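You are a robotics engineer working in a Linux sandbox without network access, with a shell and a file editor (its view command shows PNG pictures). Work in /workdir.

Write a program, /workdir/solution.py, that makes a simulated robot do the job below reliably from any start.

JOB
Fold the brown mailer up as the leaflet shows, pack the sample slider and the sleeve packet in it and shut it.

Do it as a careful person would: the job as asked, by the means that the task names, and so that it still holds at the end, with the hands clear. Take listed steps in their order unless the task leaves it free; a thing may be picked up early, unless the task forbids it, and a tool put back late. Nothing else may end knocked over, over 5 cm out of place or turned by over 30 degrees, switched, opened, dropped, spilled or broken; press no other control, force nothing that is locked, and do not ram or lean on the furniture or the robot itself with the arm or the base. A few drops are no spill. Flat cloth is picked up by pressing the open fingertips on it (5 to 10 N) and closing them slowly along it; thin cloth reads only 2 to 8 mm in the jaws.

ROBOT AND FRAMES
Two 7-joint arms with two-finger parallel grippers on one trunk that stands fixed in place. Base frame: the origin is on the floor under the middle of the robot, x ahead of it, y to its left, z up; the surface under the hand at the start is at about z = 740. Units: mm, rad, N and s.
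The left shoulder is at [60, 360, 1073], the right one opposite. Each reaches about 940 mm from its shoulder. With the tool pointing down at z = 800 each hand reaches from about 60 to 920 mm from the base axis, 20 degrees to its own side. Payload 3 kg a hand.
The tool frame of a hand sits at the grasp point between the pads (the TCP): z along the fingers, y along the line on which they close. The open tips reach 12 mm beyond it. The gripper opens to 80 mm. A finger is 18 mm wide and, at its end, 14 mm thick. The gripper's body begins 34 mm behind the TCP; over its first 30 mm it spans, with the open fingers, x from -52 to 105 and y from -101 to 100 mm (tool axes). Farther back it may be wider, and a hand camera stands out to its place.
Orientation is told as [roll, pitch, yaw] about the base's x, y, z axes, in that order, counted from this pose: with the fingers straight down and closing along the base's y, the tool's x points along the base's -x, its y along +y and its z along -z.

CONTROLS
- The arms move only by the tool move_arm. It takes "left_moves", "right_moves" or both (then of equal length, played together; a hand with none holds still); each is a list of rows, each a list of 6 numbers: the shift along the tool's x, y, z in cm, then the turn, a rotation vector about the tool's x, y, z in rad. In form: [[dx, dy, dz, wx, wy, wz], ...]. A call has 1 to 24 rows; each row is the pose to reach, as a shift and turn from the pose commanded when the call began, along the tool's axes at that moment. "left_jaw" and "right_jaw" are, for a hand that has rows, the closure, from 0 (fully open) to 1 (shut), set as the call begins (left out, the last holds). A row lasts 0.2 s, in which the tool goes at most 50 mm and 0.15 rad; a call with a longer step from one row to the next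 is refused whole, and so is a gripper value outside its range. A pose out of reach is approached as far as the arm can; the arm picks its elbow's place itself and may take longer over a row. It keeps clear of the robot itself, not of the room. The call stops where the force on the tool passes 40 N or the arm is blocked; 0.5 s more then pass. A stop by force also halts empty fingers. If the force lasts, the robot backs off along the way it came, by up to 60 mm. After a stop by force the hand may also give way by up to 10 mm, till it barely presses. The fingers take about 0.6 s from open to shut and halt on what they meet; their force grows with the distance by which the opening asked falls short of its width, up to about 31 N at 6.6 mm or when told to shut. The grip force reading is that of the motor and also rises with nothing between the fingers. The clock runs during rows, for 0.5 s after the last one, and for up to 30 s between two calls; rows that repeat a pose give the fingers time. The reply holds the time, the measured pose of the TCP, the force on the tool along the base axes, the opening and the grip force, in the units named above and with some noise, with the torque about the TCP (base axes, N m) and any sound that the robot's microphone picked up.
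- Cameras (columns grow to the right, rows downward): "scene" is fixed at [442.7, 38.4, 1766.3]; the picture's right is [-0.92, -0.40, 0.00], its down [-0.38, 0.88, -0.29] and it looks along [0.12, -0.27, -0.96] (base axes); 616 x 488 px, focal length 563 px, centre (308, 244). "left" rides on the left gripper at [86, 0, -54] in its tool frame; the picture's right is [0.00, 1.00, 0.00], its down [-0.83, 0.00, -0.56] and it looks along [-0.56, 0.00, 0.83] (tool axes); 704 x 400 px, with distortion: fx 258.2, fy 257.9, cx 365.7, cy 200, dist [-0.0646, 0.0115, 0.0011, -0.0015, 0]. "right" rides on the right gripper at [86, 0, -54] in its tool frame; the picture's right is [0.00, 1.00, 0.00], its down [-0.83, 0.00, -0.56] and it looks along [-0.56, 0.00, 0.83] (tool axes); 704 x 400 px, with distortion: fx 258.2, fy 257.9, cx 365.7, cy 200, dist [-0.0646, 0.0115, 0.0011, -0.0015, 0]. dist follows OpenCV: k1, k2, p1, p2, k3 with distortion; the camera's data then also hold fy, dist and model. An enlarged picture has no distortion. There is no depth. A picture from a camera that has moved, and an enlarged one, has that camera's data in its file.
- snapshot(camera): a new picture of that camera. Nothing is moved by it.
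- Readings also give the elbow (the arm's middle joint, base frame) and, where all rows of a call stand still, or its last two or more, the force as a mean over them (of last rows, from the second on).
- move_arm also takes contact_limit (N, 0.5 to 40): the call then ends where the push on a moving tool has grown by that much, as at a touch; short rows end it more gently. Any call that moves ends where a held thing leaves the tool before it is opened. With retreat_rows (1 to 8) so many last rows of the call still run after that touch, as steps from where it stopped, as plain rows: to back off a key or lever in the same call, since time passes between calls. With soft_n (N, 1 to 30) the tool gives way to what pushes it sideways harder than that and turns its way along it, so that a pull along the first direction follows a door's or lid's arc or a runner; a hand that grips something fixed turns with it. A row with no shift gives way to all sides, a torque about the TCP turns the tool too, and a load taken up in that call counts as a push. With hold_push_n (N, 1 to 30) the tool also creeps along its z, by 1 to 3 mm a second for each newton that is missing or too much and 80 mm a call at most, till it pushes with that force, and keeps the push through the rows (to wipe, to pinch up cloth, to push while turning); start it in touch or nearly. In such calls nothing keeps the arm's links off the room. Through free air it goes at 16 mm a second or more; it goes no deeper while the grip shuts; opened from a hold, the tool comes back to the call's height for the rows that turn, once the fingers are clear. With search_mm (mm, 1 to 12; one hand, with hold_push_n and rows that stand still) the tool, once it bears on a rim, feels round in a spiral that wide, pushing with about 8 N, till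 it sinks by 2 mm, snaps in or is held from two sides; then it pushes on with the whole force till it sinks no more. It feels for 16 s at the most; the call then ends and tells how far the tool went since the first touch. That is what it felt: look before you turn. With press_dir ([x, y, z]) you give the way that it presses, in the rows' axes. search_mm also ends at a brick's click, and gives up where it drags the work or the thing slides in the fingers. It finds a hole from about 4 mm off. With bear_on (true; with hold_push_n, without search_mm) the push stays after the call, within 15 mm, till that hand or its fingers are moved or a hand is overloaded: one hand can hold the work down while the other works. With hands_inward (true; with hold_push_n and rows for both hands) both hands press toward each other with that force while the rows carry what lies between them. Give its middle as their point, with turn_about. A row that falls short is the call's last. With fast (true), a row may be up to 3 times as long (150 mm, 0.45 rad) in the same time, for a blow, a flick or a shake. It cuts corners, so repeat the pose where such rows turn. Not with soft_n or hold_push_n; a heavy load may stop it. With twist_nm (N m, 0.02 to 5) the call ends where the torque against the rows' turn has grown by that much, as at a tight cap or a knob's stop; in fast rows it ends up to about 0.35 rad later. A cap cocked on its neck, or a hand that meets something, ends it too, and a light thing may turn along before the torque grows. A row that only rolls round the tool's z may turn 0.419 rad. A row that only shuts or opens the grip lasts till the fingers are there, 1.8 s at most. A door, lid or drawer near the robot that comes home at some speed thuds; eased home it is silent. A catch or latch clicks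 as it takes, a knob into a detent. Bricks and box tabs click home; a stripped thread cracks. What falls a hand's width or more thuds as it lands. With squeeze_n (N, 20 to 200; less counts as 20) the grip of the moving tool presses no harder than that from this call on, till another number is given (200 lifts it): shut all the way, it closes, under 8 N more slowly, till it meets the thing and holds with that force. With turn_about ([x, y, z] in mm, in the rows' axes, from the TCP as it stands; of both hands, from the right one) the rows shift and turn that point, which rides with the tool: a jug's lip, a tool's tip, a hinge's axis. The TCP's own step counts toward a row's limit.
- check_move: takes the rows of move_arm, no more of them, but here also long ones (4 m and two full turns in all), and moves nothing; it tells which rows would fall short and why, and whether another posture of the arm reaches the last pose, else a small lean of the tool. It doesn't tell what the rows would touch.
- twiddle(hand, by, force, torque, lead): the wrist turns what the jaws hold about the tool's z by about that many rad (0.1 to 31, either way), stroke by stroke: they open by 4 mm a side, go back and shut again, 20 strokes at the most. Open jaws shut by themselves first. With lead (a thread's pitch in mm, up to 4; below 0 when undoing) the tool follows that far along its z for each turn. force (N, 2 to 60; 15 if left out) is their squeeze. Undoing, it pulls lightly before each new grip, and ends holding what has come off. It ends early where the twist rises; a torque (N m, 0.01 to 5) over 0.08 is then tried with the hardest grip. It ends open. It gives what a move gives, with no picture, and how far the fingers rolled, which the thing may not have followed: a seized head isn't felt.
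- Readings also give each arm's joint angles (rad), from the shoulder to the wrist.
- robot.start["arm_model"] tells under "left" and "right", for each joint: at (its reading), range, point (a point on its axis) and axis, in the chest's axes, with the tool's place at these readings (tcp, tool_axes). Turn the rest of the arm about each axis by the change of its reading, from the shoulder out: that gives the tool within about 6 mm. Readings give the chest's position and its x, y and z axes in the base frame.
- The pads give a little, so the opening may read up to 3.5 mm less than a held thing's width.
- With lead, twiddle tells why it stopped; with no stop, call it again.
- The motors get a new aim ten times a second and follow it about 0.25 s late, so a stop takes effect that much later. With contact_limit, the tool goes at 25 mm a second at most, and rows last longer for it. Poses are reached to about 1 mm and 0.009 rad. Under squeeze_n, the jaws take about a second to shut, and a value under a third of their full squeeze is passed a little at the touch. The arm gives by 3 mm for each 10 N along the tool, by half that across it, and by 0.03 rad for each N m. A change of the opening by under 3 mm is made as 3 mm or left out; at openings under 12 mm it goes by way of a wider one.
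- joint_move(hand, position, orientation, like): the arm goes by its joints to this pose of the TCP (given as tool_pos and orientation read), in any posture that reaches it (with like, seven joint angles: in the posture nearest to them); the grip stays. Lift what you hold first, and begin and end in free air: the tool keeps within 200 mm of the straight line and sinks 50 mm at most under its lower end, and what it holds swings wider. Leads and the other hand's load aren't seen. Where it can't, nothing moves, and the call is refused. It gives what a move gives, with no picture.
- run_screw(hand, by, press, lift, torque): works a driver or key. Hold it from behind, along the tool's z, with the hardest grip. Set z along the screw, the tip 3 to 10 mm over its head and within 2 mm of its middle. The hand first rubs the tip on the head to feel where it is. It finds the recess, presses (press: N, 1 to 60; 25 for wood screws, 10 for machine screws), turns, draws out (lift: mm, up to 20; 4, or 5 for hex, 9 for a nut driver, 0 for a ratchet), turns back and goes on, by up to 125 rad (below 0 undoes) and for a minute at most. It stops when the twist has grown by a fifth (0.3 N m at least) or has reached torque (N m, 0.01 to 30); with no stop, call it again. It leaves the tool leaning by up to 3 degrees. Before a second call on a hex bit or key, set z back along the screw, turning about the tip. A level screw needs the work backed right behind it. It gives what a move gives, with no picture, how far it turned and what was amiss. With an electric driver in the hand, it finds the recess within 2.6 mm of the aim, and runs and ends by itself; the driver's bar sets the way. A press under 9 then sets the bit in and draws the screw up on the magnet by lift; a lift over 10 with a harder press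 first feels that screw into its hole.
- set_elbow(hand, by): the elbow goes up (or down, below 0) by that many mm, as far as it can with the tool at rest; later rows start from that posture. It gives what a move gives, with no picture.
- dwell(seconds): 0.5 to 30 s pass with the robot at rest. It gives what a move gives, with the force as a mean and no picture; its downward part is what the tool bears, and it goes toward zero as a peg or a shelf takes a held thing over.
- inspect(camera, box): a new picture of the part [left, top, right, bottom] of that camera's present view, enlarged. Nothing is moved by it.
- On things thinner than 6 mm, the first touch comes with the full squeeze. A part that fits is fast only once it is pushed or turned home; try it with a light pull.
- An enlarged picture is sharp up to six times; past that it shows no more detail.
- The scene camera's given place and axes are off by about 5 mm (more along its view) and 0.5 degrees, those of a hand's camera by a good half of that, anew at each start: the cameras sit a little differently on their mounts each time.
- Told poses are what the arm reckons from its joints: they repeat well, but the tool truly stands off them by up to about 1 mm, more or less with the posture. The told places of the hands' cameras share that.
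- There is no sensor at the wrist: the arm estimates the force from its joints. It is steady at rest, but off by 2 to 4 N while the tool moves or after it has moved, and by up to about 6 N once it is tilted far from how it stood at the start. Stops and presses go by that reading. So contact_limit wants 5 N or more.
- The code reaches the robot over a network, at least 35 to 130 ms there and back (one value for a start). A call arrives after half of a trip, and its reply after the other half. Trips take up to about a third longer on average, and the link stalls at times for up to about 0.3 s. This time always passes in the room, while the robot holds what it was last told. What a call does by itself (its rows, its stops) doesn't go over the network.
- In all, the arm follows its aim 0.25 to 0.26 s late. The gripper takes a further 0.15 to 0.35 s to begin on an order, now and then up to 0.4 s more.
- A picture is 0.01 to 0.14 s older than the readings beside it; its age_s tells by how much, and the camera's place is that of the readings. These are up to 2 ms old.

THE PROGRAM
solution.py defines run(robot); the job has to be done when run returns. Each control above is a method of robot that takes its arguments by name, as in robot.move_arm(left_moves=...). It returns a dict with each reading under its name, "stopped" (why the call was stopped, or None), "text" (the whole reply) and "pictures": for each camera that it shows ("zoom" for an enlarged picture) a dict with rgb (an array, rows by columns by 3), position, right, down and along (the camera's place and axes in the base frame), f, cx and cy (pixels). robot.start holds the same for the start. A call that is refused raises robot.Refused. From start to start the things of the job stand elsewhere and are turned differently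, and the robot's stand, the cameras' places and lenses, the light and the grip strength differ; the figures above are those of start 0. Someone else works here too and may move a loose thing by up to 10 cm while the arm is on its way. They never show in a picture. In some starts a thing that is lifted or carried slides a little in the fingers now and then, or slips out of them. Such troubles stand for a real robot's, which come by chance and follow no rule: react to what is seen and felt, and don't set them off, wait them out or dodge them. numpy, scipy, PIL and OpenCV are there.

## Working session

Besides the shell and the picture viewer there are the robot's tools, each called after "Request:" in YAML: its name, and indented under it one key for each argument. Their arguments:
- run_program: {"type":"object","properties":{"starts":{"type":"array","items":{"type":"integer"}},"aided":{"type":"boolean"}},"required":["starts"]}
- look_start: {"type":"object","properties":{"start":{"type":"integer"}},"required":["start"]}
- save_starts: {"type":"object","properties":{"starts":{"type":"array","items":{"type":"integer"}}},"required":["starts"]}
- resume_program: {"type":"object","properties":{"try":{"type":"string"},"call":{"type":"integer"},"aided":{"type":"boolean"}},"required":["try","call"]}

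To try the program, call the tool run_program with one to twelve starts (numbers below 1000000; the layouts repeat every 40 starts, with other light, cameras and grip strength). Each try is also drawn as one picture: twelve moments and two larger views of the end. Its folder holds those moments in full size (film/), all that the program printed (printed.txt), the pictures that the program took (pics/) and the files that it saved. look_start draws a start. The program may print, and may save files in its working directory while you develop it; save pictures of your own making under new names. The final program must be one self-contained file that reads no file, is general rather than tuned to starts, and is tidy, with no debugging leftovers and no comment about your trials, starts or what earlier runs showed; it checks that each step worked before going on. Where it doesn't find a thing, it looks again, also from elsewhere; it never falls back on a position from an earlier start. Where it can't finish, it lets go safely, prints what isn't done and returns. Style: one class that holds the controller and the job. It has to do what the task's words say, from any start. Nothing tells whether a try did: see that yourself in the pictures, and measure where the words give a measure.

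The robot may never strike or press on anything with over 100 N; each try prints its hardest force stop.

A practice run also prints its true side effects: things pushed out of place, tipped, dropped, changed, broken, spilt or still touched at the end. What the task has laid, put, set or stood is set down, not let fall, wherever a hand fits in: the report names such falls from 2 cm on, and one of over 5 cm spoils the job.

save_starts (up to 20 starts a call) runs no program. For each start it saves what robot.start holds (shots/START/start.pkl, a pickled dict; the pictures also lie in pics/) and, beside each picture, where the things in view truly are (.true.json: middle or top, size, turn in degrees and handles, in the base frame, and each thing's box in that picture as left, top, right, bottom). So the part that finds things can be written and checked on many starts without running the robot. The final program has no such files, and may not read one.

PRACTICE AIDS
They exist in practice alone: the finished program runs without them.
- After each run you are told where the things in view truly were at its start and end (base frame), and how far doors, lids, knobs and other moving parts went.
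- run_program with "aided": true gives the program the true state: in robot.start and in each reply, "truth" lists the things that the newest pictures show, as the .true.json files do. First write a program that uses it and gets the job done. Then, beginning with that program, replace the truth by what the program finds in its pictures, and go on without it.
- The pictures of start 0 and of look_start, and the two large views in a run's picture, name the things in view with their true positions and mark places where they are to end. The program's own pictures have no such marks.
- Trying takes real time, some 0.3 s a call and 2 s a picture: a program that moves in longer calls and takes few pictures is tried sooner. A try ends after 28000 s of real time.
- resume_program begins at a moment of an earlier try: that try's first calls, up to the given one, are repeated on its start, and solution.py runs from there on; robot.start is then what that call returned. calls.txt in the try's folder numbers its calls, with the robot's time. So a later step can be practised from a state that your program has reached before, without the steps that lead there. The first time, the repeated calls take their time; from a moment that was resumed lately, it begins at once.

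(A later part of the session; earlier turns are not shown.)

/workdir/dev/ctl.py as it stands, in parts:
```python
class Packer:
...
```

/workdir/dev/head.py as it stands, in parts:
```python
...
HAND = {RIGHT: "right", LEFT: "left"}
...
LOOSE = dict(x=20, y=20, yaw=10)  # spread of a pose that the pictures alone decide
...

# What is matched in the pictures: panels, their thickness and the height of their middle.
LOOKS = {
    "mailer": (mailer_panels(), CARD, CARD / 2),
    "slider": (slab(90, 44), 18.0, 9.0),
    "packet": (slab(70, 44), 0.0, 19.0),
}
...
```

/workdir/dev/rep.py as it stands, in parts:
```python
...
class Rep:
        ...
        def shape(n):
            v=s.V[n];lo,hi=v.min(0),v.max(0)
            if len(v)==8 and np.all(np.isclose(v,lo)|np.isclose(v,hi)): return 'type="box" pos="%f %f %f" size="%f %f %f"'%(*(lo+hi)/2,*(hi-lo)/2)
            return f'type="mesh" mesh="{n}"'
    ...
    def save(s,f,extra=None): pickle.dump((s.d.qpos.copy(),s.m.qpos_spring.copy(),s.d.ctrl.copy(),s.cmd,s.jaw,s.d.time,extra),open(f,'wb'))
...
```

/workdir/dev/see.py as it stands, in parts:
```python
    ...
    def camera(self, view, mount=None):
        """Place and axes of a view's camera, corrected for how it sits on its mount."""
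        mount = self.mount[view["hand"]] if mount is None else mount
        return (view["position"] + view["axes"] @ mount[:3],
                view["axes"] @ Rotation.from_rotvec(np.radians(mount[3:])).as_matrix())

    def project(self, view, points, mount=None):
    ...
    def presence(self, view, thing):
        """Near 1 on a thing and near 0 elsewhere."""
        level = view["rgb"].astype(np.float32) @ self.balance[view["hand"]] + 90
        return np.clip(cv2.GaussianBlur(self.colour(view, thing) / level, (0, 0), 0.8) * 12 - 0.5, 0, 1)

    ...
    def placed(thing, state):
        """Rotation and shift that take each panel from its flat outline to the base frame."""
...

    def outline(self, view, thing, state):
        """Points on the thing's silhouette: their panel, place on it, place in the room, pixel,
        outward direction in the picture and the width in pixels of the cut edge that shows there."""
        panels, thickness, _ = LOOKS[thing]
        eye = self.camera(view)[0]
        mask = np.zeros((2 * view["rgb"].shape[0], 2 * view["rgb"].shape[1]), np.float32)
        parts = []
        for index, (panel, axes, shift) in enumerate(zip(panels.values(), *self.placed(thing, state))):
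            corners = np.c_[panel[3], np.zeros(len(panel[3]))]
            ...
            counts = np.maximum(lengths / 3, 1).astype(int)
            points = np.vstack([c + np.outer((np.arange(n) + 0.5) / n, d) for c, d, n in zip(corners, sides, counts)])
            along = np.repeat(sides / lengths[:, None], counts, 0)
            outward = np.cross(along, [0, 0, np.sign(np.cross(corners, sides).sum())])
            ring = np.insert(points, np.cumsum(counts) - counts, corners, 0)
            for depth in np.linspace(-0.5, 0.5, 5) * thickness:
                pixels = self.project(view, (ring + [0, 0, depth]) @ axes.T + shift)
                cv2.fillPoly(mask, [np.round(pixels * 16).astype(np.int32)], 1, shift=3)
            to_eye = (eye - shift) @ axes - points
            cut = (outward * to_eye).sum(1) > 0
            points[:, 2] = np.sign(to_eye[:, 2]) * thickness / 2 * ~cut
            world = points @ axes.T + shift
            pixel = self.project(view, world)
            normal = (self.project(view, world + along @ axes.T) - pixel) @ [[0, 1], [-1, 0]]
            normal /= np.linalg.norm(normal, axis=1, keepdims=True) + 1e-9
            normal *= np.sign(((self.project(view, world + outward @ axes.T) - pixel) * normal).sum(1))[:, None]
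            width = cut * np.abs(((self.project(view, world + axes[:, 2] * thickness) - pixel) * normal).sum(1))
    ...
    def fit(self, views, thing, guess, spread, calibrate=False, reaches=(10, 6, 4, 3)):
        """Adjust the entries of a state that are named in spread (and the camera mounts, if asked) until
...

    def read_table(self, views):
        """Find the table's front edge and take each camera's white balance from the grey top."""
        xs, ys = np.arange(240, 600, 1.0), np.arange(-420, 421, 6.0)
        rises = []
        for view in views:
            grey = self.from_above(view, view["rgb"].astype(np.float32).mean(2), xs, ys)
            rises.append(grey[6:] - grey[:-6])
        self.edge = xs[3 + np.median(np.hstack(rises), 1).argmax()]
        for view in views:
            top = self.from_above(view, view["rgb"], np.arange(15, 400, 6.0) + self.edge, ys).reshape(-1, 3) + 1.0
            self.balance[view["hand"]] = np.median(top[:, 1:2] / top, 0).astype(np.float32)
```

```bash
cd /workdir/dev; sed -n '331,$p' job.py; ls; cat harness.py 2>/dev/null
```

```text
        self.stroke(-s, [shifted(old, 0, 0, 60), shifted(old, 150, 0, 110)])
        self.bear(s)

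    @staticmethod
    def lower_tip(x, z, lean, opening):
        """A hand that closes across a side wall, with the end of its outer finger at x and z."""
        return reaching((x, 0, z), facing(FORWARD, lean), (0, -opening / 2, TIP[2]))

    def raise_side(self, s):
        """Tip the box to get a fingertip under a side, and fold the outer wall up."""
        def tip(x, z):
            return self.lower_tip(x, z, 40, 80)

        def arc(angle, radius=110):
            c, n = cos_sin(angle)
            return tip(93.3 + radius * c + 2 * n, 1.5 + radius * n - 2 * c)

        grip = self.to_box(-s, self.pose(-s))[0], self.here(-s)[1]
        self.approach(s, tip(260, 80))
        self.stroke(-s, [turned(grip, "y", angle, (93.3, 0, 0)) for angle in (0, 2, 4, 6, 8)])
        self.stroke(s, [tip(250, 16), tip(205, 16)], step=15)
        self.stroke(-s, [turned(grip, "y", angle, (93.3, 0, 0)) for angle in (6, 4, 2, 0)])
        self.bear(-s, 12)
        self.stroke(s, [arc(angle) for angle in (20, 35, 50, 65, 80, 95)], step=15)
        self.wait(2)
        self.stroke(s, [arc(75), arc(55, 112), tip(185, 130), tip(240, 130)], step=20)
        self.inspect(**{HAND[s] + "_outer": (46, 8)})

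    def square_up(self, s):
        """Pull the back wall upright by a lid wing and lean the holding hand in, so that its palm keeps
        the back ear down."""
        def hook(x, y, z=135):
            return reaching((x, y, z), facing(INWARD, 72), (0, 40, 8))

        reach = 47
        for _ in range(4):
            self.approach(s, hook(190, 130))
            self.stroke(s, [hook(112, 130), hook(112, reach)], step=12)
            self.tilt_front(7.5)
            self.bear(-s, 14)
            self.stroke(s, [hook(112, 153), hook(112, 115), hook(190, 115)], step=12)
            self.inspect(back=(88, 8), lid=(-1, 2), front=(91.5, 1))
            if 85.5 < self.box["back"] < 90:
                return
            reach += np.clip(2 * (self.box["back"] - 88), -5, 5)
            self.tilt_front(-7.5)
        raise Setback("the back wall does not stay upright")

    def roll_side(self, s):
        """Roll the inner wall over the ears and press its tabs into the floor."""
        tip = self.lower_tip
        self.approach(s, tip(240, 130, 55, 42))
        self.jaws(s, 42)
        clicks = self.clicks
        self.stroke(s, [tip(240, 50, 55, 42)])
        self.stroke(s, [tip(*p, 42) for p in ((190, 41, 55), (96, 41, 55), (95.5, 40, 40), (95.5, 40, 12),
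                                              (95.5, 36, 0), (95.5, 23, 0))], step=10, turn=4.6)
        for opening in (32, 22, 12):
            self.stroke(s, [tip(95.5, 23, 0, opening)], opening, hold=3)
        self.stroke(s, [tip(95, 23, 0, 9.8)], 0, hold=4)
        for opening in (8.5, 7.5, 9.5):
            self.jaws(s, 15)
            self.jaws(s, opening, hold=4)
            self.stroke(s, [tip(95, 14, 0, 9.8)], step=1.3)
            self.stroke(s, [tip(95, 23, 0, 9.8)], step=4)
            if self.clicks >= clicks + 2:
                break
        self.jaws(s, 24)
        self.stroke(s, [tip(95, 100, 0, 9.8), tip(200, 130, 0, 9.8)])
        if self.clicks < clicks + 2:
            raise Setback(f"the {HAND[s]} wall's tabs did not click home")
        self.box.update({HAND[s] + " " + name: angle for name, angle in (
            ("outer", 90), ("top", 81), ("inner", 99), ("front ear", 90), ("back ear", 90))}, front=90, back=89)

    def take_front(self, s):
        """Grip the finished box by its front wall, coming in ahead of the lid's wings."""
        grip = self.on_front(30, 50)
        self.approach(s, (vec(170, -112, 95), grip[1]))
        self.stroke(s, [shifted(grip, 0, -58, 41), shifted(grip, 0, -22, 38), shifted(grip, 0, -22, 0), grip], step=20)
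        self.pinch(s, "front wall")
        self.holder = s
        self.bear(s)

    def let_go(self):
        s, self.holder = self.holder, None
        grip = self.here(s)
        self.jaws(s, 80, hold=3)
        self.stroke(s, [shifted(grip, 0, -22, 4), shifted(grip, 0, -22, 42), shifted(grip, 0, -58, 48)], step=20)
        self.withdraw(s)

    def fold_wing(self, s):
        """Sweep a wing forward and in, then pinch it flat against the lid so that it stays square."""
        def finger(x, y, opening=48):
            return reaching((x, y, 124), facing(INWARD, 80), (0, -opening / 2, TIP[2]))

        self.take_front(-s)
        self.approach(s, finger(190, 105))
        self.jaws(s, 48)
        self.stroke(s, [finger(*p) for p in ((120, 100), (118, 50), (104, 32), (84, 24), (64, 23), (50, 32),
                                             (47, 36))], step=10)
        self.stroke(s, [finger(47, 43, 17)], 17, hold=3)
        self.wait(2.5)
        self.stroke(s, [finger(47, 36)], 48, hold=2)
        self.stroke(s, [finger(64, 23), finger(100, 23), finger(190, 23)], step=15)
        self.withdraw(s)

    def turn_box(self):
        """Turn the held box so that its back faces the other hand."""
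        s = self.holder
        self.bear(s, 3)
        start, origin = self.aim[s], self.frame()[0]
        shift = vec(max(490 - origin[0], 0), -origin[1], 0)
        self.play({s: [shifted(turned(start, "z", 90 * s * t, origin), *shift * t) for t in np.arange(1, 16) / 15]})
        self.box.update(x=origin[0] + shift[0], y=0, yaw=wrap(self.box["yaw"] + 90 * s))

    @staticmethod
    def along_tuck(lid, tuck, distance, off=0):
        """A point that far along the tuck from its crease, and off its middle plane to the outside."""
        (cl, sl), (c, n) = cos_sin(lid), cos_sin(lid + tuck)
        return vec(0, 54 - 104.5 * sl - distance * n + off * c, 64.5 + 104.5 * cl + distance * c + off * n)

    def fold_tuck(self, s):
        def grip(lid, tuck, distance=52):
            return self.along_tuck(lid, tuck, distance), facing(INWARD, 0, lid + tuck)

        self.approach(s, grip(0, 0, 110))
        self.stroke(s, [grip(0, 0)], step=15)
        self.pinch(s, "tuck")
        self.stroke(s, [grip(-min(6, angle / 5), angle) for angle in range(7, 92, 7)])
        self.wait(9)
        self.stroke(s, [grip(-4, angle) for angle in range(85, 50, -8)])
        self.jaws(s, 48)
        self.stroke(s, [grip(-4, 53, 110)], step=15)

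    def back_up(self, s):
        """Set two fingertips against the back wall, so that the box cannot slide away."""
        axes = rot("z", 90) @ facing(INWARD, 74)
        self.approach(s, (vec(0, 120, 90), axes), ELBOW_OUT)
        self.stroke(s, [(vec(0, 95, 52), axes), (vec(0, 68.3, 52), axes)], step=8)

    def close_lid(self, s):
        """Lower the lid with one fingertip curling the tuck in behind the front wall and the other on top."""
        opening = 32

        def straddle(lid, tuck, pitch=12):
            axes = facing(INWARD, 0, pitch)
            c, n = cos_sin(min(lid + tuck - pitch, 90))
            lid_normal = vec(0, *cos_sin(lid))
            root = self.along_tuck(lid, tuck, 0, CARD / 2)
            along = self.along_tuck(lid, tuck, 1, CARD / 2) - root
            deepest = (CARD / 2 - (root + opening * axes[:, 1] - [0, 54, 64.5]) @ lid_normal) / (along @ lid_normal)
            point = self.along_tuck(lid, tuck, min(38 - TIP[1] * n, deepest), CARD / 2 + TIP[1] * c)
            return reaching(point, axes, (0, -opening / 2, TIP[2]))

        def on_lid(lid, y, pitch=0):
            c, n = cos_sin(lid)
            point = 0, y, 64.5 + ((54 - y) * c + CARD / 2) / n
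            return reaching(point, facing(INWARD, 0, pitch), (0, opening / 2, TIP[2]))

        self.stroke(s, [shifted(straddle(0, 53), 0, -10, 45)], opening)
        self.stroke(s, [shifted(straddle(0, 53), 0, -6, 8)])
        self.stroke(s, [straddle(*p) for p in ((0, 53), (5, 59), (12, 70), (20, 82), (28, 93), (36, 103), (44, 112),
                                               (52, 119, 14), (58, 119, 18), (64, 114, 20), (70, 108, 20))], step=5)
        for point in ((72, -16, 12), (76, -22, 4), (82, -25), (87, -25), (92, -25)):
            self.stroke(s, [on_lid(*point)], step=3)
        self.wait(8)
        self.stroke(s, [shifted(self.here(s), 0, 0, 8), shifted(self.here(s), 0, 0, 70)], step=10)
        self.stroke(-s, [shifted(self.here(-s), 0, 40, 0), shifted(self.here(-s), 0, 70, 100)])

    # The job

    def prepare(self):
        for s in HAND:
            self.swing_arm(s, (vec(420, -220 * s, TABLE + 500), facing(0, 6)))
        self.calibrate()

    def left_ears(self):
        self.fold_ears(LEFT)
        self.tilt_front(-5)
        self.box["front"] = 85
        self.hand_over(self.on_front(75, 29, 85, 5))
        self.inspect()

    def right_ears(self):
        self.fold_ears(RIGHT)

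    def right_side(self):
        self.raise_side(RIGHT)
        self.square_up(RIGHT)
        self.roll_side(RIGHT)
        self.tilt_front(-3)
        self.inspect()

    def left_side(self):
        self.hand_over(self.on_front(70, 50, 90, 5))
        self.inspect()
        self.raise_side(LEFT)
        self.roll_side(LEFT)
        self.let_go()

    def pack_items(self):
        for thing in ITEMS:
            self.inspect()
            self.pack(thing)

    def wings(self):
        self.inspect()
        self.fold_wing(LEFT)
        self.let_go()
        self.inspect(left_wing=(91, 6))
        self.fold_wing(RIGHT)
        self.turn_box()
        self.let_go()
        self.inspect(right_wing=(91, 6))

    def shut(self):
        self.back_up(RIGHT)
        self.fold_tuck(LEFT)
        self.close_lid(LEFT)
        self.inspect(lid=(90, 5), tuck=(90, 2))

    def steps(self):
        return [self.prepare, self.lay_out, self.raise_walls, self.left_ears, self.right_ears, self.right_side,
                self.left_side, self.pack_items, self.wings, self.shut]

    def run(self):
        for step in self.steps():
            step()


def run(robot):
    Packer(robot).run()
arm.py
b.sh
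clr.py
ctl.py
d.sh
e1.py
e10.py
e11.py
e12.py
e13.py
e14.py
e15.py
e16.py
e17.py
e18.py
e19.py
e2.py
e3.py
e4.py
e5.py
e6.py
e7.py
e8.py
e9.py
harness.py
head.py
job.py
last.sh
lg.py
lib.py
links.py
mk.sh
rect.py
rep.py
rl.py
rl2.py
rl3.py
rows.py
see.py
st.py
stt.py
t.sh
tplan.py
tres.py
tsee.py
x.sh
x1.py


# ---- development harness
import pickle, traceback, base64, zlib
SHORT=lambda k:k.replace('brown mailer ','').replace('wall top','top').replace(' wall','').replace(' flap','').replace('lid wing','wing').replace('brown ','').replace('sample ','').replace('sleeve ','')
ABBR=lambda k:k.replace('right ','R').replace('left ','L').replace('front ear','fe').replace('back ear','be')
class Counting:
    def __init__(s,r,n): s.r=r;s.n=n;s.start=r.start;s.Refused=r.Refused
    def __getattr__(s,k):
        def f(**a):
            out=getattr(s.r,k)(**a);s.n+=1;return out
        return f
class Dev(Packer):
    def __init__(s,robot,n=0):
        s.T={};s.grip=0;s.seen={};s.saved=[];super().__init__(Counting(robot,n));s.keep(dict(robot.start,text=''))
    def log(s,*a): open('dev.txt','a').write('#%d t%.0f '%(s.robot.n,s.readings['time'])+' '.join(map(str,a))+'\n')
    def keep(s,r):
        super().keep(r)
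        for t in r.get('truth') or []: s.T[SHORT(t['name'])]=dict(t,at=s.readings['time'])
        s.grip=max(s.grip,r.get('right_gripper_force',0))
        if 'left_elbow' in r: open('log.txt','a').write(json.dumps(dict({k:r[k] for k in r if k.startswith(('left_','right_','time'))},n=s.robot.n,truth={SHORT(t['name']):t.get('now',t.get('centre',[])+[t.get('yaw')]) for t in r.get('truth') or []}))+'\n')
        for l in r['text'].split('\n'):
            if l.startswith(('stopped','heard')) or 'short by' in l: s.log('  !',l[:170])
        return r
    def true(s,tag):
        A={k:v['now'] for k,v in s.T.items() if 'now' in v and abs(v['now']-s.seen.get(k,0))>1.5};s.seen.update(A)
        e=''
        if 'mailer' in s.T and 'mailer' in s.things:
            t=s.T['mailer'];d=s.frame()[1].T@(vec(*t['centre'])-s.frame()[0]);e='true-est(%.1f %.1f z%.0f %.1f)'%(*d,wrap(t['yaw']-s.box['yaw']))
        s.log(tag,e,' '.join('%s=%.0f'%(ABBR(k),v) for k,v in A.items()),*['%s%s'%(k[0].upper(),np.round(np.r_[s.frame()[1].T@(vec(*s.T[k]['centre'])-vec(*s.T['mailer']['centre'])),wrap(s.T[k]['yaw']-s.T['mailer']['yaw'],180)]).astype(int).tolist()) for k in ITEMS if k in s.T and tag.startswith(('pack','clear','close'))])
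    def view(s,h):
        v=super().view(h);s.saved.append(dict(view={k:x for k,x in v.items() if k!='rgb'},n=s.robot.n,truth=dict(s.T),state=dict(s.things.get('mailer',{})),mount=dict(s.mount),balance=dict(s.balance),edge=s.edge,holder=s.holder));pickle.dump(s.saved,open('views.pkl','wb'));return v
    def inspect(s,*a,**k):
        r=super().inspect(*a,**k)
        s.log('    look',' '.join('%s=%.0f(%s)'%(ABBR(n),v,'%.0f'%s.T[n]['now'] if n in s.T else '?') for n,v in s.box.items() if n not in LOOSE and (n.replace(' ','_') in k or (n in s.T and abs(v-s.T[n]['now'])>4))),'share %.2f'%r[1]);return r
    def dump(s,name):
        open('state_%s_%d.txt'%(name,s.robot.n),'w').write(base64.b64encode(zlib.compress(pickle.dumps({k:v for k,v in vars(s).items() if k not in('robot','readings','saved','T')}))).decode())
import json
def _wrap(name):
    f=getattr(Dev,name)
    def g(s,*a,**k):
        r=f(s,*a,**k);s.true(name+' '+' '.join(str(x) for x in a if isinstance(x,(int,str))));return r
    g.__name__=name;setattr(Dev,name,g)
for _n in 'calibrate survey herd pick_up pack inspect pinch raise_walls hand_over square_up raise_side roll_side take_front let_go fold_wing turn_box back_up fold_tuck close_lid'.split():
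    if hasattr(Dev,_n): _wrap(_n)
def run(robot):
    c=Dev(robot,RESUME[1] if RESUME else 0);steps=c.steps()
    if RESUME:
        vars(c).update(pickle.loads(zlib.decompress(base64.b64decode(RESUME[2]))));steps=steps[[f.__name__ for f in steps].index(RESUME[0]):]
    try:
        for f in steps:
            c.dump(f.__name__);c.log('==',f.__name__,'edge',c.edge);f()
            if f.__name__==UNTIL: break
        print('OK');c.log('OK grip',c.grip)
    except Exception as e:
        tb=traceback.extract_tb(e.__traceback__);m='FAILED %r at %s'%(e,' > '.join('%s:%d'%(t.name,t.lineno) for t in tb if t.name not in('g','run','f')));c.true(m+' grip %.0f'%c.grip);print(m[:200])
```

```bash
cd /workdir/dev; cat x1.py; cat lg.py stt.py; ls ../runs | tail -30; cat ../runs/070*/dev.txt | cut -c1-200
```

```text
def exp(c):
    s=LEFT;h='left';c.holder=RIGHT
    c.things['mailer']=STATE
    def L(tag):
        T=c.T;o,t,i=[T[h+x]['now'] for x in(' outer',' top',' inner')];S=lambda a:np.sin(np.radians(a));C=lambda a:np.cos(np.radians(a))
        c.log(tag,o,t,i,'tab %.1f %.1f'%(93.3+63*C(o)+6.8*C(o+t)+62*C(o+t+i),1.5+63*S(o)+6.8*S(o+t)+63.3*S(o+t+i)),'gap %.1f grip %.0f z %.1f'%(c.gap(s),c.readings[h+'_gripper_force'],c.pose(s)[0][2]-740),np.round(c.readings[h+'_wrist_force']).astype(int),np.round(c.readings['right_wrist_force']).astype(int))
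    tip=c.lower_tip
    c.aim[RIGHT]=shifted(c.aim[RIGHT],0,0,-3.3)
    c.approach(s, tip(240, 130, 55, 42));c.jaws(s, 42);c.stroke(s, [tip(240, 50, 55, 42)])
    c.stroke(s, [tip(*p, 42) for p in ((190, 41, 55), (96, 41, 55), (95.5, 40, 40), (95.5, 40, 12),(95.5, 36, 0), (95.5, 23, 0))], step=10, turn=4.6);L('swept')
    for opening in (32, 22):
        c.stroke(s, [tip(95.5, 23, 0, opening)], opening, hold=3);L(opening)
    c.stroke(s, [tip(95, 23, 0, 16)], 0, hold=6,squeeze_n=20);L(0)
    for a in (2,4,6,8):
        c.stroke(s, [tip(95, 23, a, c.gap(s))],hold=1);L(('rock',a))
    c.stroke(s, [tip(95, 23, 0, 9.8)],turn=2);L('back')
    c.stroke(s, [tip(95, 14, 0, 9.8)], step=1.3);L('press')
STATE={'x': 425.8, 'y': -2.29, 'yaw': -89.68, 'front': 90.36, 'back': 88.16, 'lid': -2.22, 'tuck': 1.43, 'right front ear': 90.0, 'right back ear': 89.98, 'right wing': -2.03, 'right outer': 89.79, 'right top': 81.0, 'right inner': 99.0, 'left front ear': 91.0, 'left back ear': 92.02, 'left wing': 0.08, 'left outer': 0.11, 'left top': 0.4, 'left inner': 0.19}
import sys,json,glob,numpy as np
d=sorted(glob.glob(f'/workdir/runs/{sys.argv[1]}*'))[-1];a,b=int(sys.argv[2]),int(sys.argv[3]);keys=sys.argv[4:]
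for l in open(d+'/log.txt'):
    r=json.loads(l)
    if a<=r['n']<=b:
        f=lambda k:np.round(r[k]).astype(int).tolist()
        print(r['n'],'L',f('left_tool_pos'),f('left_wrist_force'),'%.1f'%r['left_finger_gap'],'R',f('right_tool_pos'),f('right_wrist_force'),'%.1f'%r['right_finger_gap'],*[r['truth'].get(k.replace('_',' ')) for k in keys])
import sys,pickle,glob
V=pickle.load(open(glob.glob(f'/workdir/runs/{sys.argv[1]}/views.pkl')[0],'rb'))
v=[v for v in V if v['n']>int(sys.argv[2])] or V[-1:]
print('STATE='+repr({k:round(float(x),2) for k,x in v[0]['state'].items()}))
055_start6
056_start6
057_start6
058_start6
059_start6
060_start6
061_start6
062_start16
062_start24
062_start29
063_start24
064_start16
064_start24
065_start24
066_start0
066_start1
066_start10
066_start12
066_start18
066_start20
066_start24
066_start25
066_start32
066_start36
066_start38
066_start39
067_start24
068_start24
069_start24
070_start24
#226 t452 swept 90.1 99.0 41.6 tab 47.2 14.4 gap 42.2 grip 0 z 35.7 [-1  0  3] [-2 -2  9]
#227 t454 32 90.4 99.2 51.8 tab 56.5 7.8 gap 31.4 grip 3 z 35.9 [-1  2  3] [-3 -1  8]
#228 t455 22 89.6 98.4 61.7 tab 65.5 4.2 gap 24.0 grip 5 z 35.6 [-1 -3 -1] [-2 -1  8]
#229 t457 0 89.2 88.9 75.3 tab 69.7 4.1 gap 20.5 grip 17 z 36.6 [-1 -1  2] [-1 -1  7]
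#230 t459 ('rock', 2) 90.4 77.3 90.7 tab 73.7 3.9 gap 17.3 grip 19 z 36.8 [-2  5  5] [-1 -2  7]
#231 t460 ('rock', 4) 90.1 72.9 98.7 tab 77.7 3.9 gap 14.4 grip 14 z 37.0 [-1  5  4] [-2 -3  8]
#232 t461 ('rock', 6) 89.5 71.1 103.4 tab 81.0 3.8 gap 12.5 grip 20 z 37.2 [1 1 5] [ 0 -2  6]
#233 t462 ('rock', 8) 89.9 69.4 109.2 tab 85.4 3.6 gap 11.5 grip 20 z 37.3 [0 0 6] [-1 -2  7]
#234 t464 back 89.9 76.8 103.5 tab 87.0 2.8 gap 9.3 grip 21 z 36.4 [-2  3  6] [-1 -2  6]
#235 t466   ! heard: click, click
#235 t466 press 90.4 80.4 99.9 tab 86.9 2.3 gap 9.3 grip 20 z 35.8 [-6  7 25] [ 0 -2  6]
```

```bash
cd /workdir; cat runs/066_start20/dev.txt | cut -c1-200; cat runs/066_start20/printed.txt | head -20; ls runs/066_start20
```

```text
#0 t0 == prepare edge None
#5 t4 survey mailer true-est(3.8 0.1 z1 -0.4) 
#20 t35 calibrate  true-est(3.8 0.1 z1 -0.4) 
#20 t35 == lay_out edge 338.0
#23 t40 survey mailer slider packet true-est(0.2 -1.1 z1 -0.4) 
#29 t52 pick_up packet true-est(0.2 -1.1 z1 -0.4) 
#31 t56   ! stopped in row 5 (right hand): the force on the tool changed by as much as was asked; the commanded pose now lies on the row's line, as far along as the tool got
#35 t60 survey mailer slider packet true-est(0.1 -1.2 z1 -0.4) 
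#54 t86 herd 0 true-est(-129.3 -26.1 z2 -62.3) 
#57 t89 survey mailer slider packet true-est(0.7 -0.0 z2 0.4) 
#73 t114 pick_up packet true-est(0.7 -0.0 z2 0.4) 
#79 t122 survey mailer slider packet true-est(0.8 -0.0 z2 0.4) 
#98 t148 herd 0 true-est(-59.2 48.6 z2 -77.7) 
#101 t151 survey mailer slider packet true-est(0.3 0.5 z2 0.2) 
#101 t151 == raise_walls edge 338.0
#109 t163     look  share 0.99
#109 t163 inspect  true-est(1.3 -0.1 z2 0.1) 
#123 t192 pinch 1 front wall true-est(1.4 1.9 z2 0.1) front=88
#141 t231     look front=90(89) back=68(69) share 0.69
#141 t231 inspect  true-est(0.2 0.7 z2 0.1) back=69
#141 t231 raise_walls  true-est(0.2 0.7 z2 0.1) 
#141 t231 == left_ears edge 338.0
#161 t288     look Lfe=91(90) Lbe=91(93) share 0.69
#161 t288 inspect  true-est(0.3 0.4 z1 -0.0) Lfe=90 Lbe=93 back=71
#168 t300 pinch -1 front wall true-est(0.3 0.4 z1 -0.0) front=84
#171 t304 hand_over  true-est(0.3 0.4 z2 -0.0) 
#175 t310     look  share 0.75
#175 t310 inspect  true-est(2.5 -0.6 z2 -0.3) 
#175 t310 == right_ears edge 338.0
#195 t366     look Rfe=91(88) Rbe=91(92) share 0.73
#195 t366 inspect  true-est(2.7 -0.6 z2 -0.3) Rbe=92 Rfe=88
#195 t366 == right_side edge 338.0
#209 t390     look Router=46(47) share 0.79
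#209 t390 inspect  true-est(3.3 -0.4 z2 -0.0) Router=47
#209 t390 raise_side 1 true-est(3.3 -0.4 z2 -0.0) 
#220 t412     look front=92(91) back=87(87) lid=-1(-1) share 0.74
#220 t412 inspect  true-est(2.8 -1.1 z2 -0.2) front=91 back=87
#220 t412 square_up 1 true-est(2.8 -1.1 z2 -0.2) 
#234 t440   ! heard: click, click
#237 t445 roll_side 1 true-est(1.8 -1.0 z1 -0.2) Rbe=90 Lbe=90 Rtop=80 Router=90 Rinner=99 Rfe=90
#242 t451     look  share 0.72
#242 t451 inspect  true-est(2.7 -0.8 z2 -0.3) front=90
#242 t451 == left_side edge 338.0
#248 t463 pinch 1 front wall true-est(1.7 0.2 z2 0.7) 
#251 t468 hand_over  true-est(1.7 0.2 z2 -0.3) 
#255 t473     look  share 0.70
#255 t473 inspect  true-est(-0.6 0.1 z2 -0.5) 
#269 t497     look Louter=46(46) share 0.72
#269 t497 inspect  true-est(-0.7 0.1 z2 -0.4) Louter=46
#269 t497 raise_side -1 true-est(-0.7 0.1 z2 -0.4) 
#287 t533   ! heard: click, click
#290 t537 roll_side -1 true-est(-0.7 0.1 z2 -0.4) Louter=90 Ltop=80 Linner=99 back=89
#293 t544 let_go  true-est(-0.7 0.1 z1 -0.4) 
#293 t544 == pack_items edge 338.0
#300 t552     look  share 0.96
#300 t552 inspect  true-est(1.2 -0.5 z1 -0.4) 
#306 t563 pick_up slider true-est(1.2 -0.5 z1 -0.4) 
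#311 t578 pack slider true-est(0.2 -0.5 z1 -0.4)  S[-34, 4, 11, -90] P[332, 95, 8, -16]
#319 t588     look  share 0.95
#319 t588 inspect  true-est(1.5 -0.2 z1 -0.1) 
#325 t598 pick_up packet true-est(1.5 -0.2 z1 -0.1) 
#330 t612 pack packet true-est(1.5 -0.2 z1 -0.1)  S[-34, 4, 11, -90] P[32, 0, 11, -90]
#330 t612 == wings edge 338.0
#338 t622     look  share 0.95
#338 t622 inspect  true-est(1.4 -0.4 z1 -0.1) 
#343 t634 pinch 1 front wall true-est(1.4 0.6 z2 -0.1) 
#344 t635 take_front 1 true-est(0.4 0.6 z1 -0.1) 
#355 t660 fold_wing -1 true-est(0.4 0.6 z1 -0.1) Lwing=90
#358 t667 let_go  true-est(0.4 0.6 z1 -0.1) 
#364 t673     look Lwing=90(90) share 0.94
#364 t673 inspect  true-est(0.8 -0.7 z1 -0.1) 
#369 t685 pinch -1 front wall true-est(0.8 -0.7 z2 -0.1) 
#370 t686 take_front -1 true-est(0.8 0.3 z1 -0.1) 
#381 t712 fold_wing 1 true-est(1.8 0.3 z2 -0.1) Rwing=92
#383 t716 turn_box  true-est(0.0 0.0 z2 -0.1) 
#386 t723 let_go  true-est(0.0 0.0 z1 -0.1) 
#393 t733     look Rwing=92(92) share 0.93
#393 t733 inspect  true-est(0.7 1.1 z1 -0.0) 
#393 t733 == shut edge 338.0
#397 t744 back_up 1 true-est(0.6 -1.9 z1 -0.0) 
#402 t756 pinch -1 tuck true-est(0.6 -1.9 z1 -0.0) 
#407 t774 fold_tuck -1 true-est(0.6 -2.9 z1 -0.0) tuck=53
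#412 t786   ! stopped in row 2 (left hand): the held thing left the tool; the commanded pose is now the measured one
#420 t803 close_lid -1 true-est(0.6 -2.9 z1 -0.0) lid=91 back=91 tuck=88 S[-35, 4, 11, -90] P[33, 0, 11, -90]
#428 t816     look lid=89(91) tuck=90(88) share 0.95
#428 t816 inspect  true-est(0.7 1.2 z1 0.0) 
#428 t816 OK grip 39.5
OK
calls.txt
dev.txt
film
film.png
log.txt
pics
printed.txt
solution.py
state_lay_out_20.txt
state_left_ears_141.txt
state_left_side_242.txt
state_pack_items_293.txt
state_prepare_0.txt
state_raise_walls_101.txt
state_right_ears_175.txt
state_right_side_195.txt
state_shut_393.txt
state_wings_330.txt
views.pkl
```

```bash
cd /workdir/dev; mkdir -p bak1; cp head.py ctl.py see.py job.py bak1/
python - <<'P'
import re
h=open('head.py').read()
h=h.replace('''# What is matched in the pictures''','''def rim(outline):
    """Points every 3 mm round an outline, the directions along it and out of it there, and the closed ring."""
    corners = np.c_[outline, np.zeros(len(outline))]
    sides = np.roll(corners, -1, 0) - corners
    lengths = np.linalg.norm(sides, axis=1)
    counts = np.maximum(lengths / 3, 1).astype(int)
    points = np.vstack([c + np.outer((np.arange(n) + 0.5) / n, d) for c, d, n in zip(corners, sides, counts)])
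    along = np.repeat(sides / lengths[:, None], counts, 0)
    outward = np.cross(along, [0, 0, np.sign(np.cross(corners, sides).sum())])
    return points, along, outward, np.insert(points, np.cumsum(counts) - counts, corners, 0)


# What is matched in the pictures''')
open('head.py','w').write(h)
s=open('see.py').read()
a=s.index('    def outline(self');b=s.index('            to_eye =')
s=s[:a]+'''    def silhouette(self, view, thing, state):
        """The part of the picture that the thing covers, at twice the picture's size."""
        panels, thickness, _ = LOOKS[thing]
        mask = np.zeros((2 * view["rgb"].shape[0], 2 * view["rgb"].shape[1]), np.float32)
        for panel, axes, shift in zip(panels.values(), *self.placed(thing, state)):
            ring = rim(panel[3])[3]
            for depth in np.linspace(-0.5, 0.5, 5) * thickness:
                pixels = self.project(view, (ring + [0, 0, depth]) @ axes.T + shift)
                cv2.fillPoly(mask, [np.round(pixels * 16).astype(np.int32)], 1, shift=3)
        return mask

    def outline(self, view, thing, state):
        """Points on the thing's silhouette: their panel, place on it, place in the room, pixel,
        outward direction in the picture and the width in pixels of the cut edge that shows there."""
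        panels, thickness, _ = LOOKS[thing]
        eye = self.camera(view)[0]
        mask = self.silhouette(view, thing, state)
        parts = []
        for index, (panel, axes, shift) in enumerate(zip(panels.values(), *self.placed(thing, state))):
            points, along, outward, _ = rim(panel[3])
'''+s[b:]
s=s.replace('''    def read_table(self''','''    def sticks_out(self, views, state, fold, angle):
        """How much card shows where it would only be if one fold stood at another angle, from 0 to 1."""
        seen = []
        for view in views:
            expected = ndimage.maximum_filter(self.silhouette(view, "mailer", state), 15)
            beyond = self.silhouette(view, "mailer", dict(state, **{fold: angle})) > expected
            seen.append(self.presence(view, "mailer")[beyond[::2, ::2]])
        return np.concatenate(seen).sum() / (sum(map(len, seen)) + 30)

    def read_table(self''')
open('see.py','w').write(s)
P
cat > tchk.py <<'P'
import sys,pickle,glob,numpy as np
from PIL import Image
exec(open('head.py').read()+open('ctl.py').read()+open('see.py').read()+open('job.py').read())
def load(d):
    V=pickle.load(open(d+'/views.pkl','rb'))
    for v in V:
        f=glob.glob(d+'/pics/%03d_%s.png'%(v['n'],HAND[v['view']['hand']]))
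        v['view']['rgb']=np.array(Image.open(f[0]).convert('RGB')) if f else None
    return V
def ctl(v):
    c=Packer.__new__(Packer);c.mount=dict(v['mount']);c.balance=v['balance'];c.edge=v['edge'];c.things={'mailer':dict(v['state'])};return c
if __name__=='__main__':
    V=load(glob.glob('../runs/066_start20')[0])
    for v in V: print(v['n'],v['view']['hand'],v['view']['rgb'] is not None,v['holder'],end=' | ')
P
python tchk.py; ls ../runs/066_start20/pics | head -80 | tr '\n' ' '
```

```text
4 1 True None | 5 -1 True None | 8 1 False None | 10 1 False None | 12 1 True None | 15 -1 False None | 17 -1 False None | 19 -1 False None | 22 1 False None | 23 -1 True None | 25 1 False None | 34 1 False None | 35 -1 False None | 38 1 False None | 39 -1 False None | 56 1 False None | 57 -1 False None | 59 1 False None | 67 1 False None | 69 1 True None | 78 1 False None | 79 -1 False None | 82 1 False None | 83 -1 False None | 100 1 False None | 101 -1 False None | 105 1 False None | 109 -1 False None | 141 -1 False 1 | 149 -1 False 1 | 161 -1 False 1 | 175 1 False -1 | 183 1 False -1 | 195 1 False -1 | 209 1 True -1 | 220 1 False -1 | 242 1 False -1 | 255 -1 False 1 | 269 -1 False 1 | 296 1 False None | 300 -1 False None | 302 -1 False None | 315 1 False None | 319 -1 False None | 321 1 False None | 334 1 False None | 338 -1 False None | 361 1 False None | 364 -1 True None | 390 1 False None | 393 -1 False None | 424 1 False None | 428 -1 False None | 000_left.json 000_left.png 000_right.json 000_right.png 000_scene.json 000_scene.png 004_right.json 004_right.png 005_left.json 005_left.png 009_right.json 009_right.png 012_right.json 012_right.png 014_right.json 014_right.png 018_left.json 018_left.png 021_left.json 021_left.png 023_left.json 023_left.png 027_right.json 027_right.png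 028_left.json 028_left.png 031_right.json 031_right.png 042_right.json 042_right.png 043_left.json 043_left.png 047_right.json 047_right.png 048_left.json 048_left.png 069_right.json 069_right.png 070_left.json 070_left.png 073_right.json 073_right.png 083_right.json 083_right.png 085_right.json 085_right.png 096_right.json 096_right.png 097_left.json 097_left.png 101_right.json 101_right.png 102_left.json 102_left.png 121_right.json 121_right.png 122_left.json 122_left.png 127_right.json 127_right.png 132_left.json 132_left.png 170_left.json 170_left.png 179_left.json 179_left.png 193_left.json 193_left.png 209_right.json 209_right.png 218_right.json 218_right.png 231_right.json 231_right.png 247_right.json 247_right.png 259_right.json 259_right.png 282_right.json 282_right.png 
```

```bash
cd /workdir/dev; python - <<'P'
s=open('tchk.py').read()
a=s.index('    for v in V:\n        f=');b=s.index('    return V')
s=s[:a]+'''    F=[f for f in sorted(glob.glob(d+'/pics/*.png')) if '/000_' not in f]
    assert len(F)==len(V),(len(F),len(V))
    for v,f in zip(V,F):
        v['view']['rgb']=np.array(Image.open(f).convert('RGB'));v['f']=f
'''+s[b:s.index("if __name__")]
open('tchk.py','w').write(s)
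P
cat > t1.py <<'P'
from tchk import *
for r in ['066_start20','066_start25','066_start32','066_start36']:
    V=load('../runs/'+r);H=[i for i,v in enumerate(V) if v['holder']]
    print(r,[V[i]['n'] for i in H])
    def T(tag,v,pre,fold,old,new,**more):
        # negative: view after the step; positive: an earlier view with the fold not yet done
        out=[]
        for w in (v,pre):
            if w is None: continue
            c=ctl(w[0]);st=dict(c.box,**more);st[fold]=new
            st0=dict(st)
            if w is v and 'front ear' not in fold: st=c.fit([x['view'] for x in w],'mailer',st,dict(LOOSE,**{fold:5}))[0]
            out.append('%.2f/%.2f'%tuple(c.sticks_out([x['view'] for x in w],st,fold,a) for a in (old,(old+new)/2)))
        print('  ',tag,fold,*out)
    h=[[V[i]] for i in H]
    T('',h[0],None,'back',0,69,front=90)
    T('',h[0],None,'front',0,90,back=69)
    T('',h[1],None,'left front ear',0,91)
    T('insp',h[2],h[0],'left front ear',0,91,front=90,back=69)
    T('',h[2],h[0],'left back ear',0,91,front=90,back=69)
    T('',h[4],None,'right front ear',0,91)
    T('',h[5],h[3],'right back ear',0,91)
    T('',h[6],h[5],'right outer',0,46)
    T('',h[7],h[6],'back',70,88)
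    T('',h[-1],h[-2],'left outer',0,46)
    T('',V[-6:-4],V[-8:-6],'left wing',0,91)
    T('',V[-4:-2],None,'right wing',0,91)
    T('',V[-2:],V[-4:-2],'lid',0,90,tuck=90)
    print(V[H[1]]['f'],V[H[4]]['f'])
P
python t1.py
```

```text
066_start20 [141, 149, 161, 175, 183, 195, 209, 220, 242, 255, 269]
    back 0.00/0.01
    front 0.00/0.00
    left front ear 0.00/0.00
   insp left front ear 0.00/0.00 0.00/0.00
    left back ear 0.00/0.00 0.80/0.44
    right front ear 0.00/0.00
    right back ear 0.00/0.00 0.85/0.60
    right outer 0.00/0.00 0.93/0.78
    back 0.00/0.00 0.89/0.86
    left outer 0.00/0.00 0.91/0.77
    left wing 0.00/0.00 0.59/0.00
    right wing 0.00/0.00
    lid 0.00/0.00 0.71/0.60
../runs/066_start20/pics/179_left.png ../runs/066_start20/pics/218_right.png
066_start25 [126, 134, 146, 160, 168, 180, 194, 205, 228, 241, 255]
    back 0.00/0.00
    front 0.00/0.00
    left front ear 0.00/0.00
   insp left front ear 0.00/0.00 0.00/0.00
    left back ear 0.00/0.00 0.89/0.50
    right front ear 0.00/0.00
    right back ear 0.00/0.00 0.78/0.62
    right outer 0.00/0.00 0.92/0.77
    back 0.00/0.00 0.92/0.89
    left outer 0.00/0.00 0.86/0.78
    left wing 0.00/0.00 0.67/0.00
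    right wing 0.00/0.00
    lid 0.00/0.00 0.75/0.61
../runs/066_start25/pics/166_left.png ../runs/066_start25/pics/205_right.png
066_start32 [106, 114, 126, 140, 148, 160, 174, 185, 208, 221, 235]
    back 0.00/0.10
    front 0.00/0.00
    left front ear 0.00/0.00
   insp left front ear 0.00/0.00 0.00/0.00
    left back ear 0.00/0.00 0.93/0.58
    right front ear 0.00/0.00
    right back ear 0.00/0.00 0.88/0.45
    right outer 0.00/0.00 0.92/0.79
    back 0.09/0.01 0.93/0.89
    left outer 0.00/0.00 0.90/0.76
    left wing 0.00/0.00 0.66/0.00
    right wing 0.00/0.00
    lid 0.00/0.00 0.73/0.59
../runs/066_start32/pics/140_left.png ../runs/066_start32/pics/180_right.png
066_start36 [94, 102, 114, 128, 136, 148, 162, 172, 194, 207, 221]
    back 0.00/0.00
    front 0.00/0.00
    left front ear 0.00/0.00
   insp left front ear 0.00/0.00 0.00/0.00
    left back ear 0.00/0.00 0.86/0.47
    right front ear 0.00/0.00
    right back ear 0.00/0.00 0.79/0.65
    right outer 0.00/0.00 0.93/0.78
    back 0.00/0.00 0.89/0.87
    left outer 0.00/0.00 0.90/0.78
    left wing 0.00/0.00 0.68/0.00
    right wing 0.00/0.00
    lid 0.00/0.00 0.73/0.61
../runs/066_start36/pics/126_left.png ../runs/066_start36/pics/166_right.png
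```

```bash
cd /workdir/dev; cat > t2.py <<'P'
from tchk import *
ims=[]
for r,k,f in [('066_start20',1,'left front ear'),('066_start36',4,'right front ear')]:
    V=load('../runs/'+r);H=[i for i,v in enumerate(V) if v['holder']]
    v=V[H[k]];c=ctl(v);st=dict(c.box);st[f]=91;im=v['view']['rgb'].copy()
    e=ndimage.maximum_filter(c.silhouette(v['view'],'mailer',st),15)
    for a,col in((0,(255,0,0)),(45,(0,255,0))):
        b=(c.silhouette(v['view'],'mailer',dict(st,**{f:a}))>e)[::2,::2];print(b.sum())
        cv2.drawContours(im,cv2.findContours(b.astype(np.uint8),cv2.RETR_LIST,cv2.CHAIN_APPROX_NONE)[0],-1,col,1)
    ims.append(im)
Image.fromarray(np.hstack(ims)).save('/tmp/a.png')
P
python t2.py
```

```text
0
0
0
0
```

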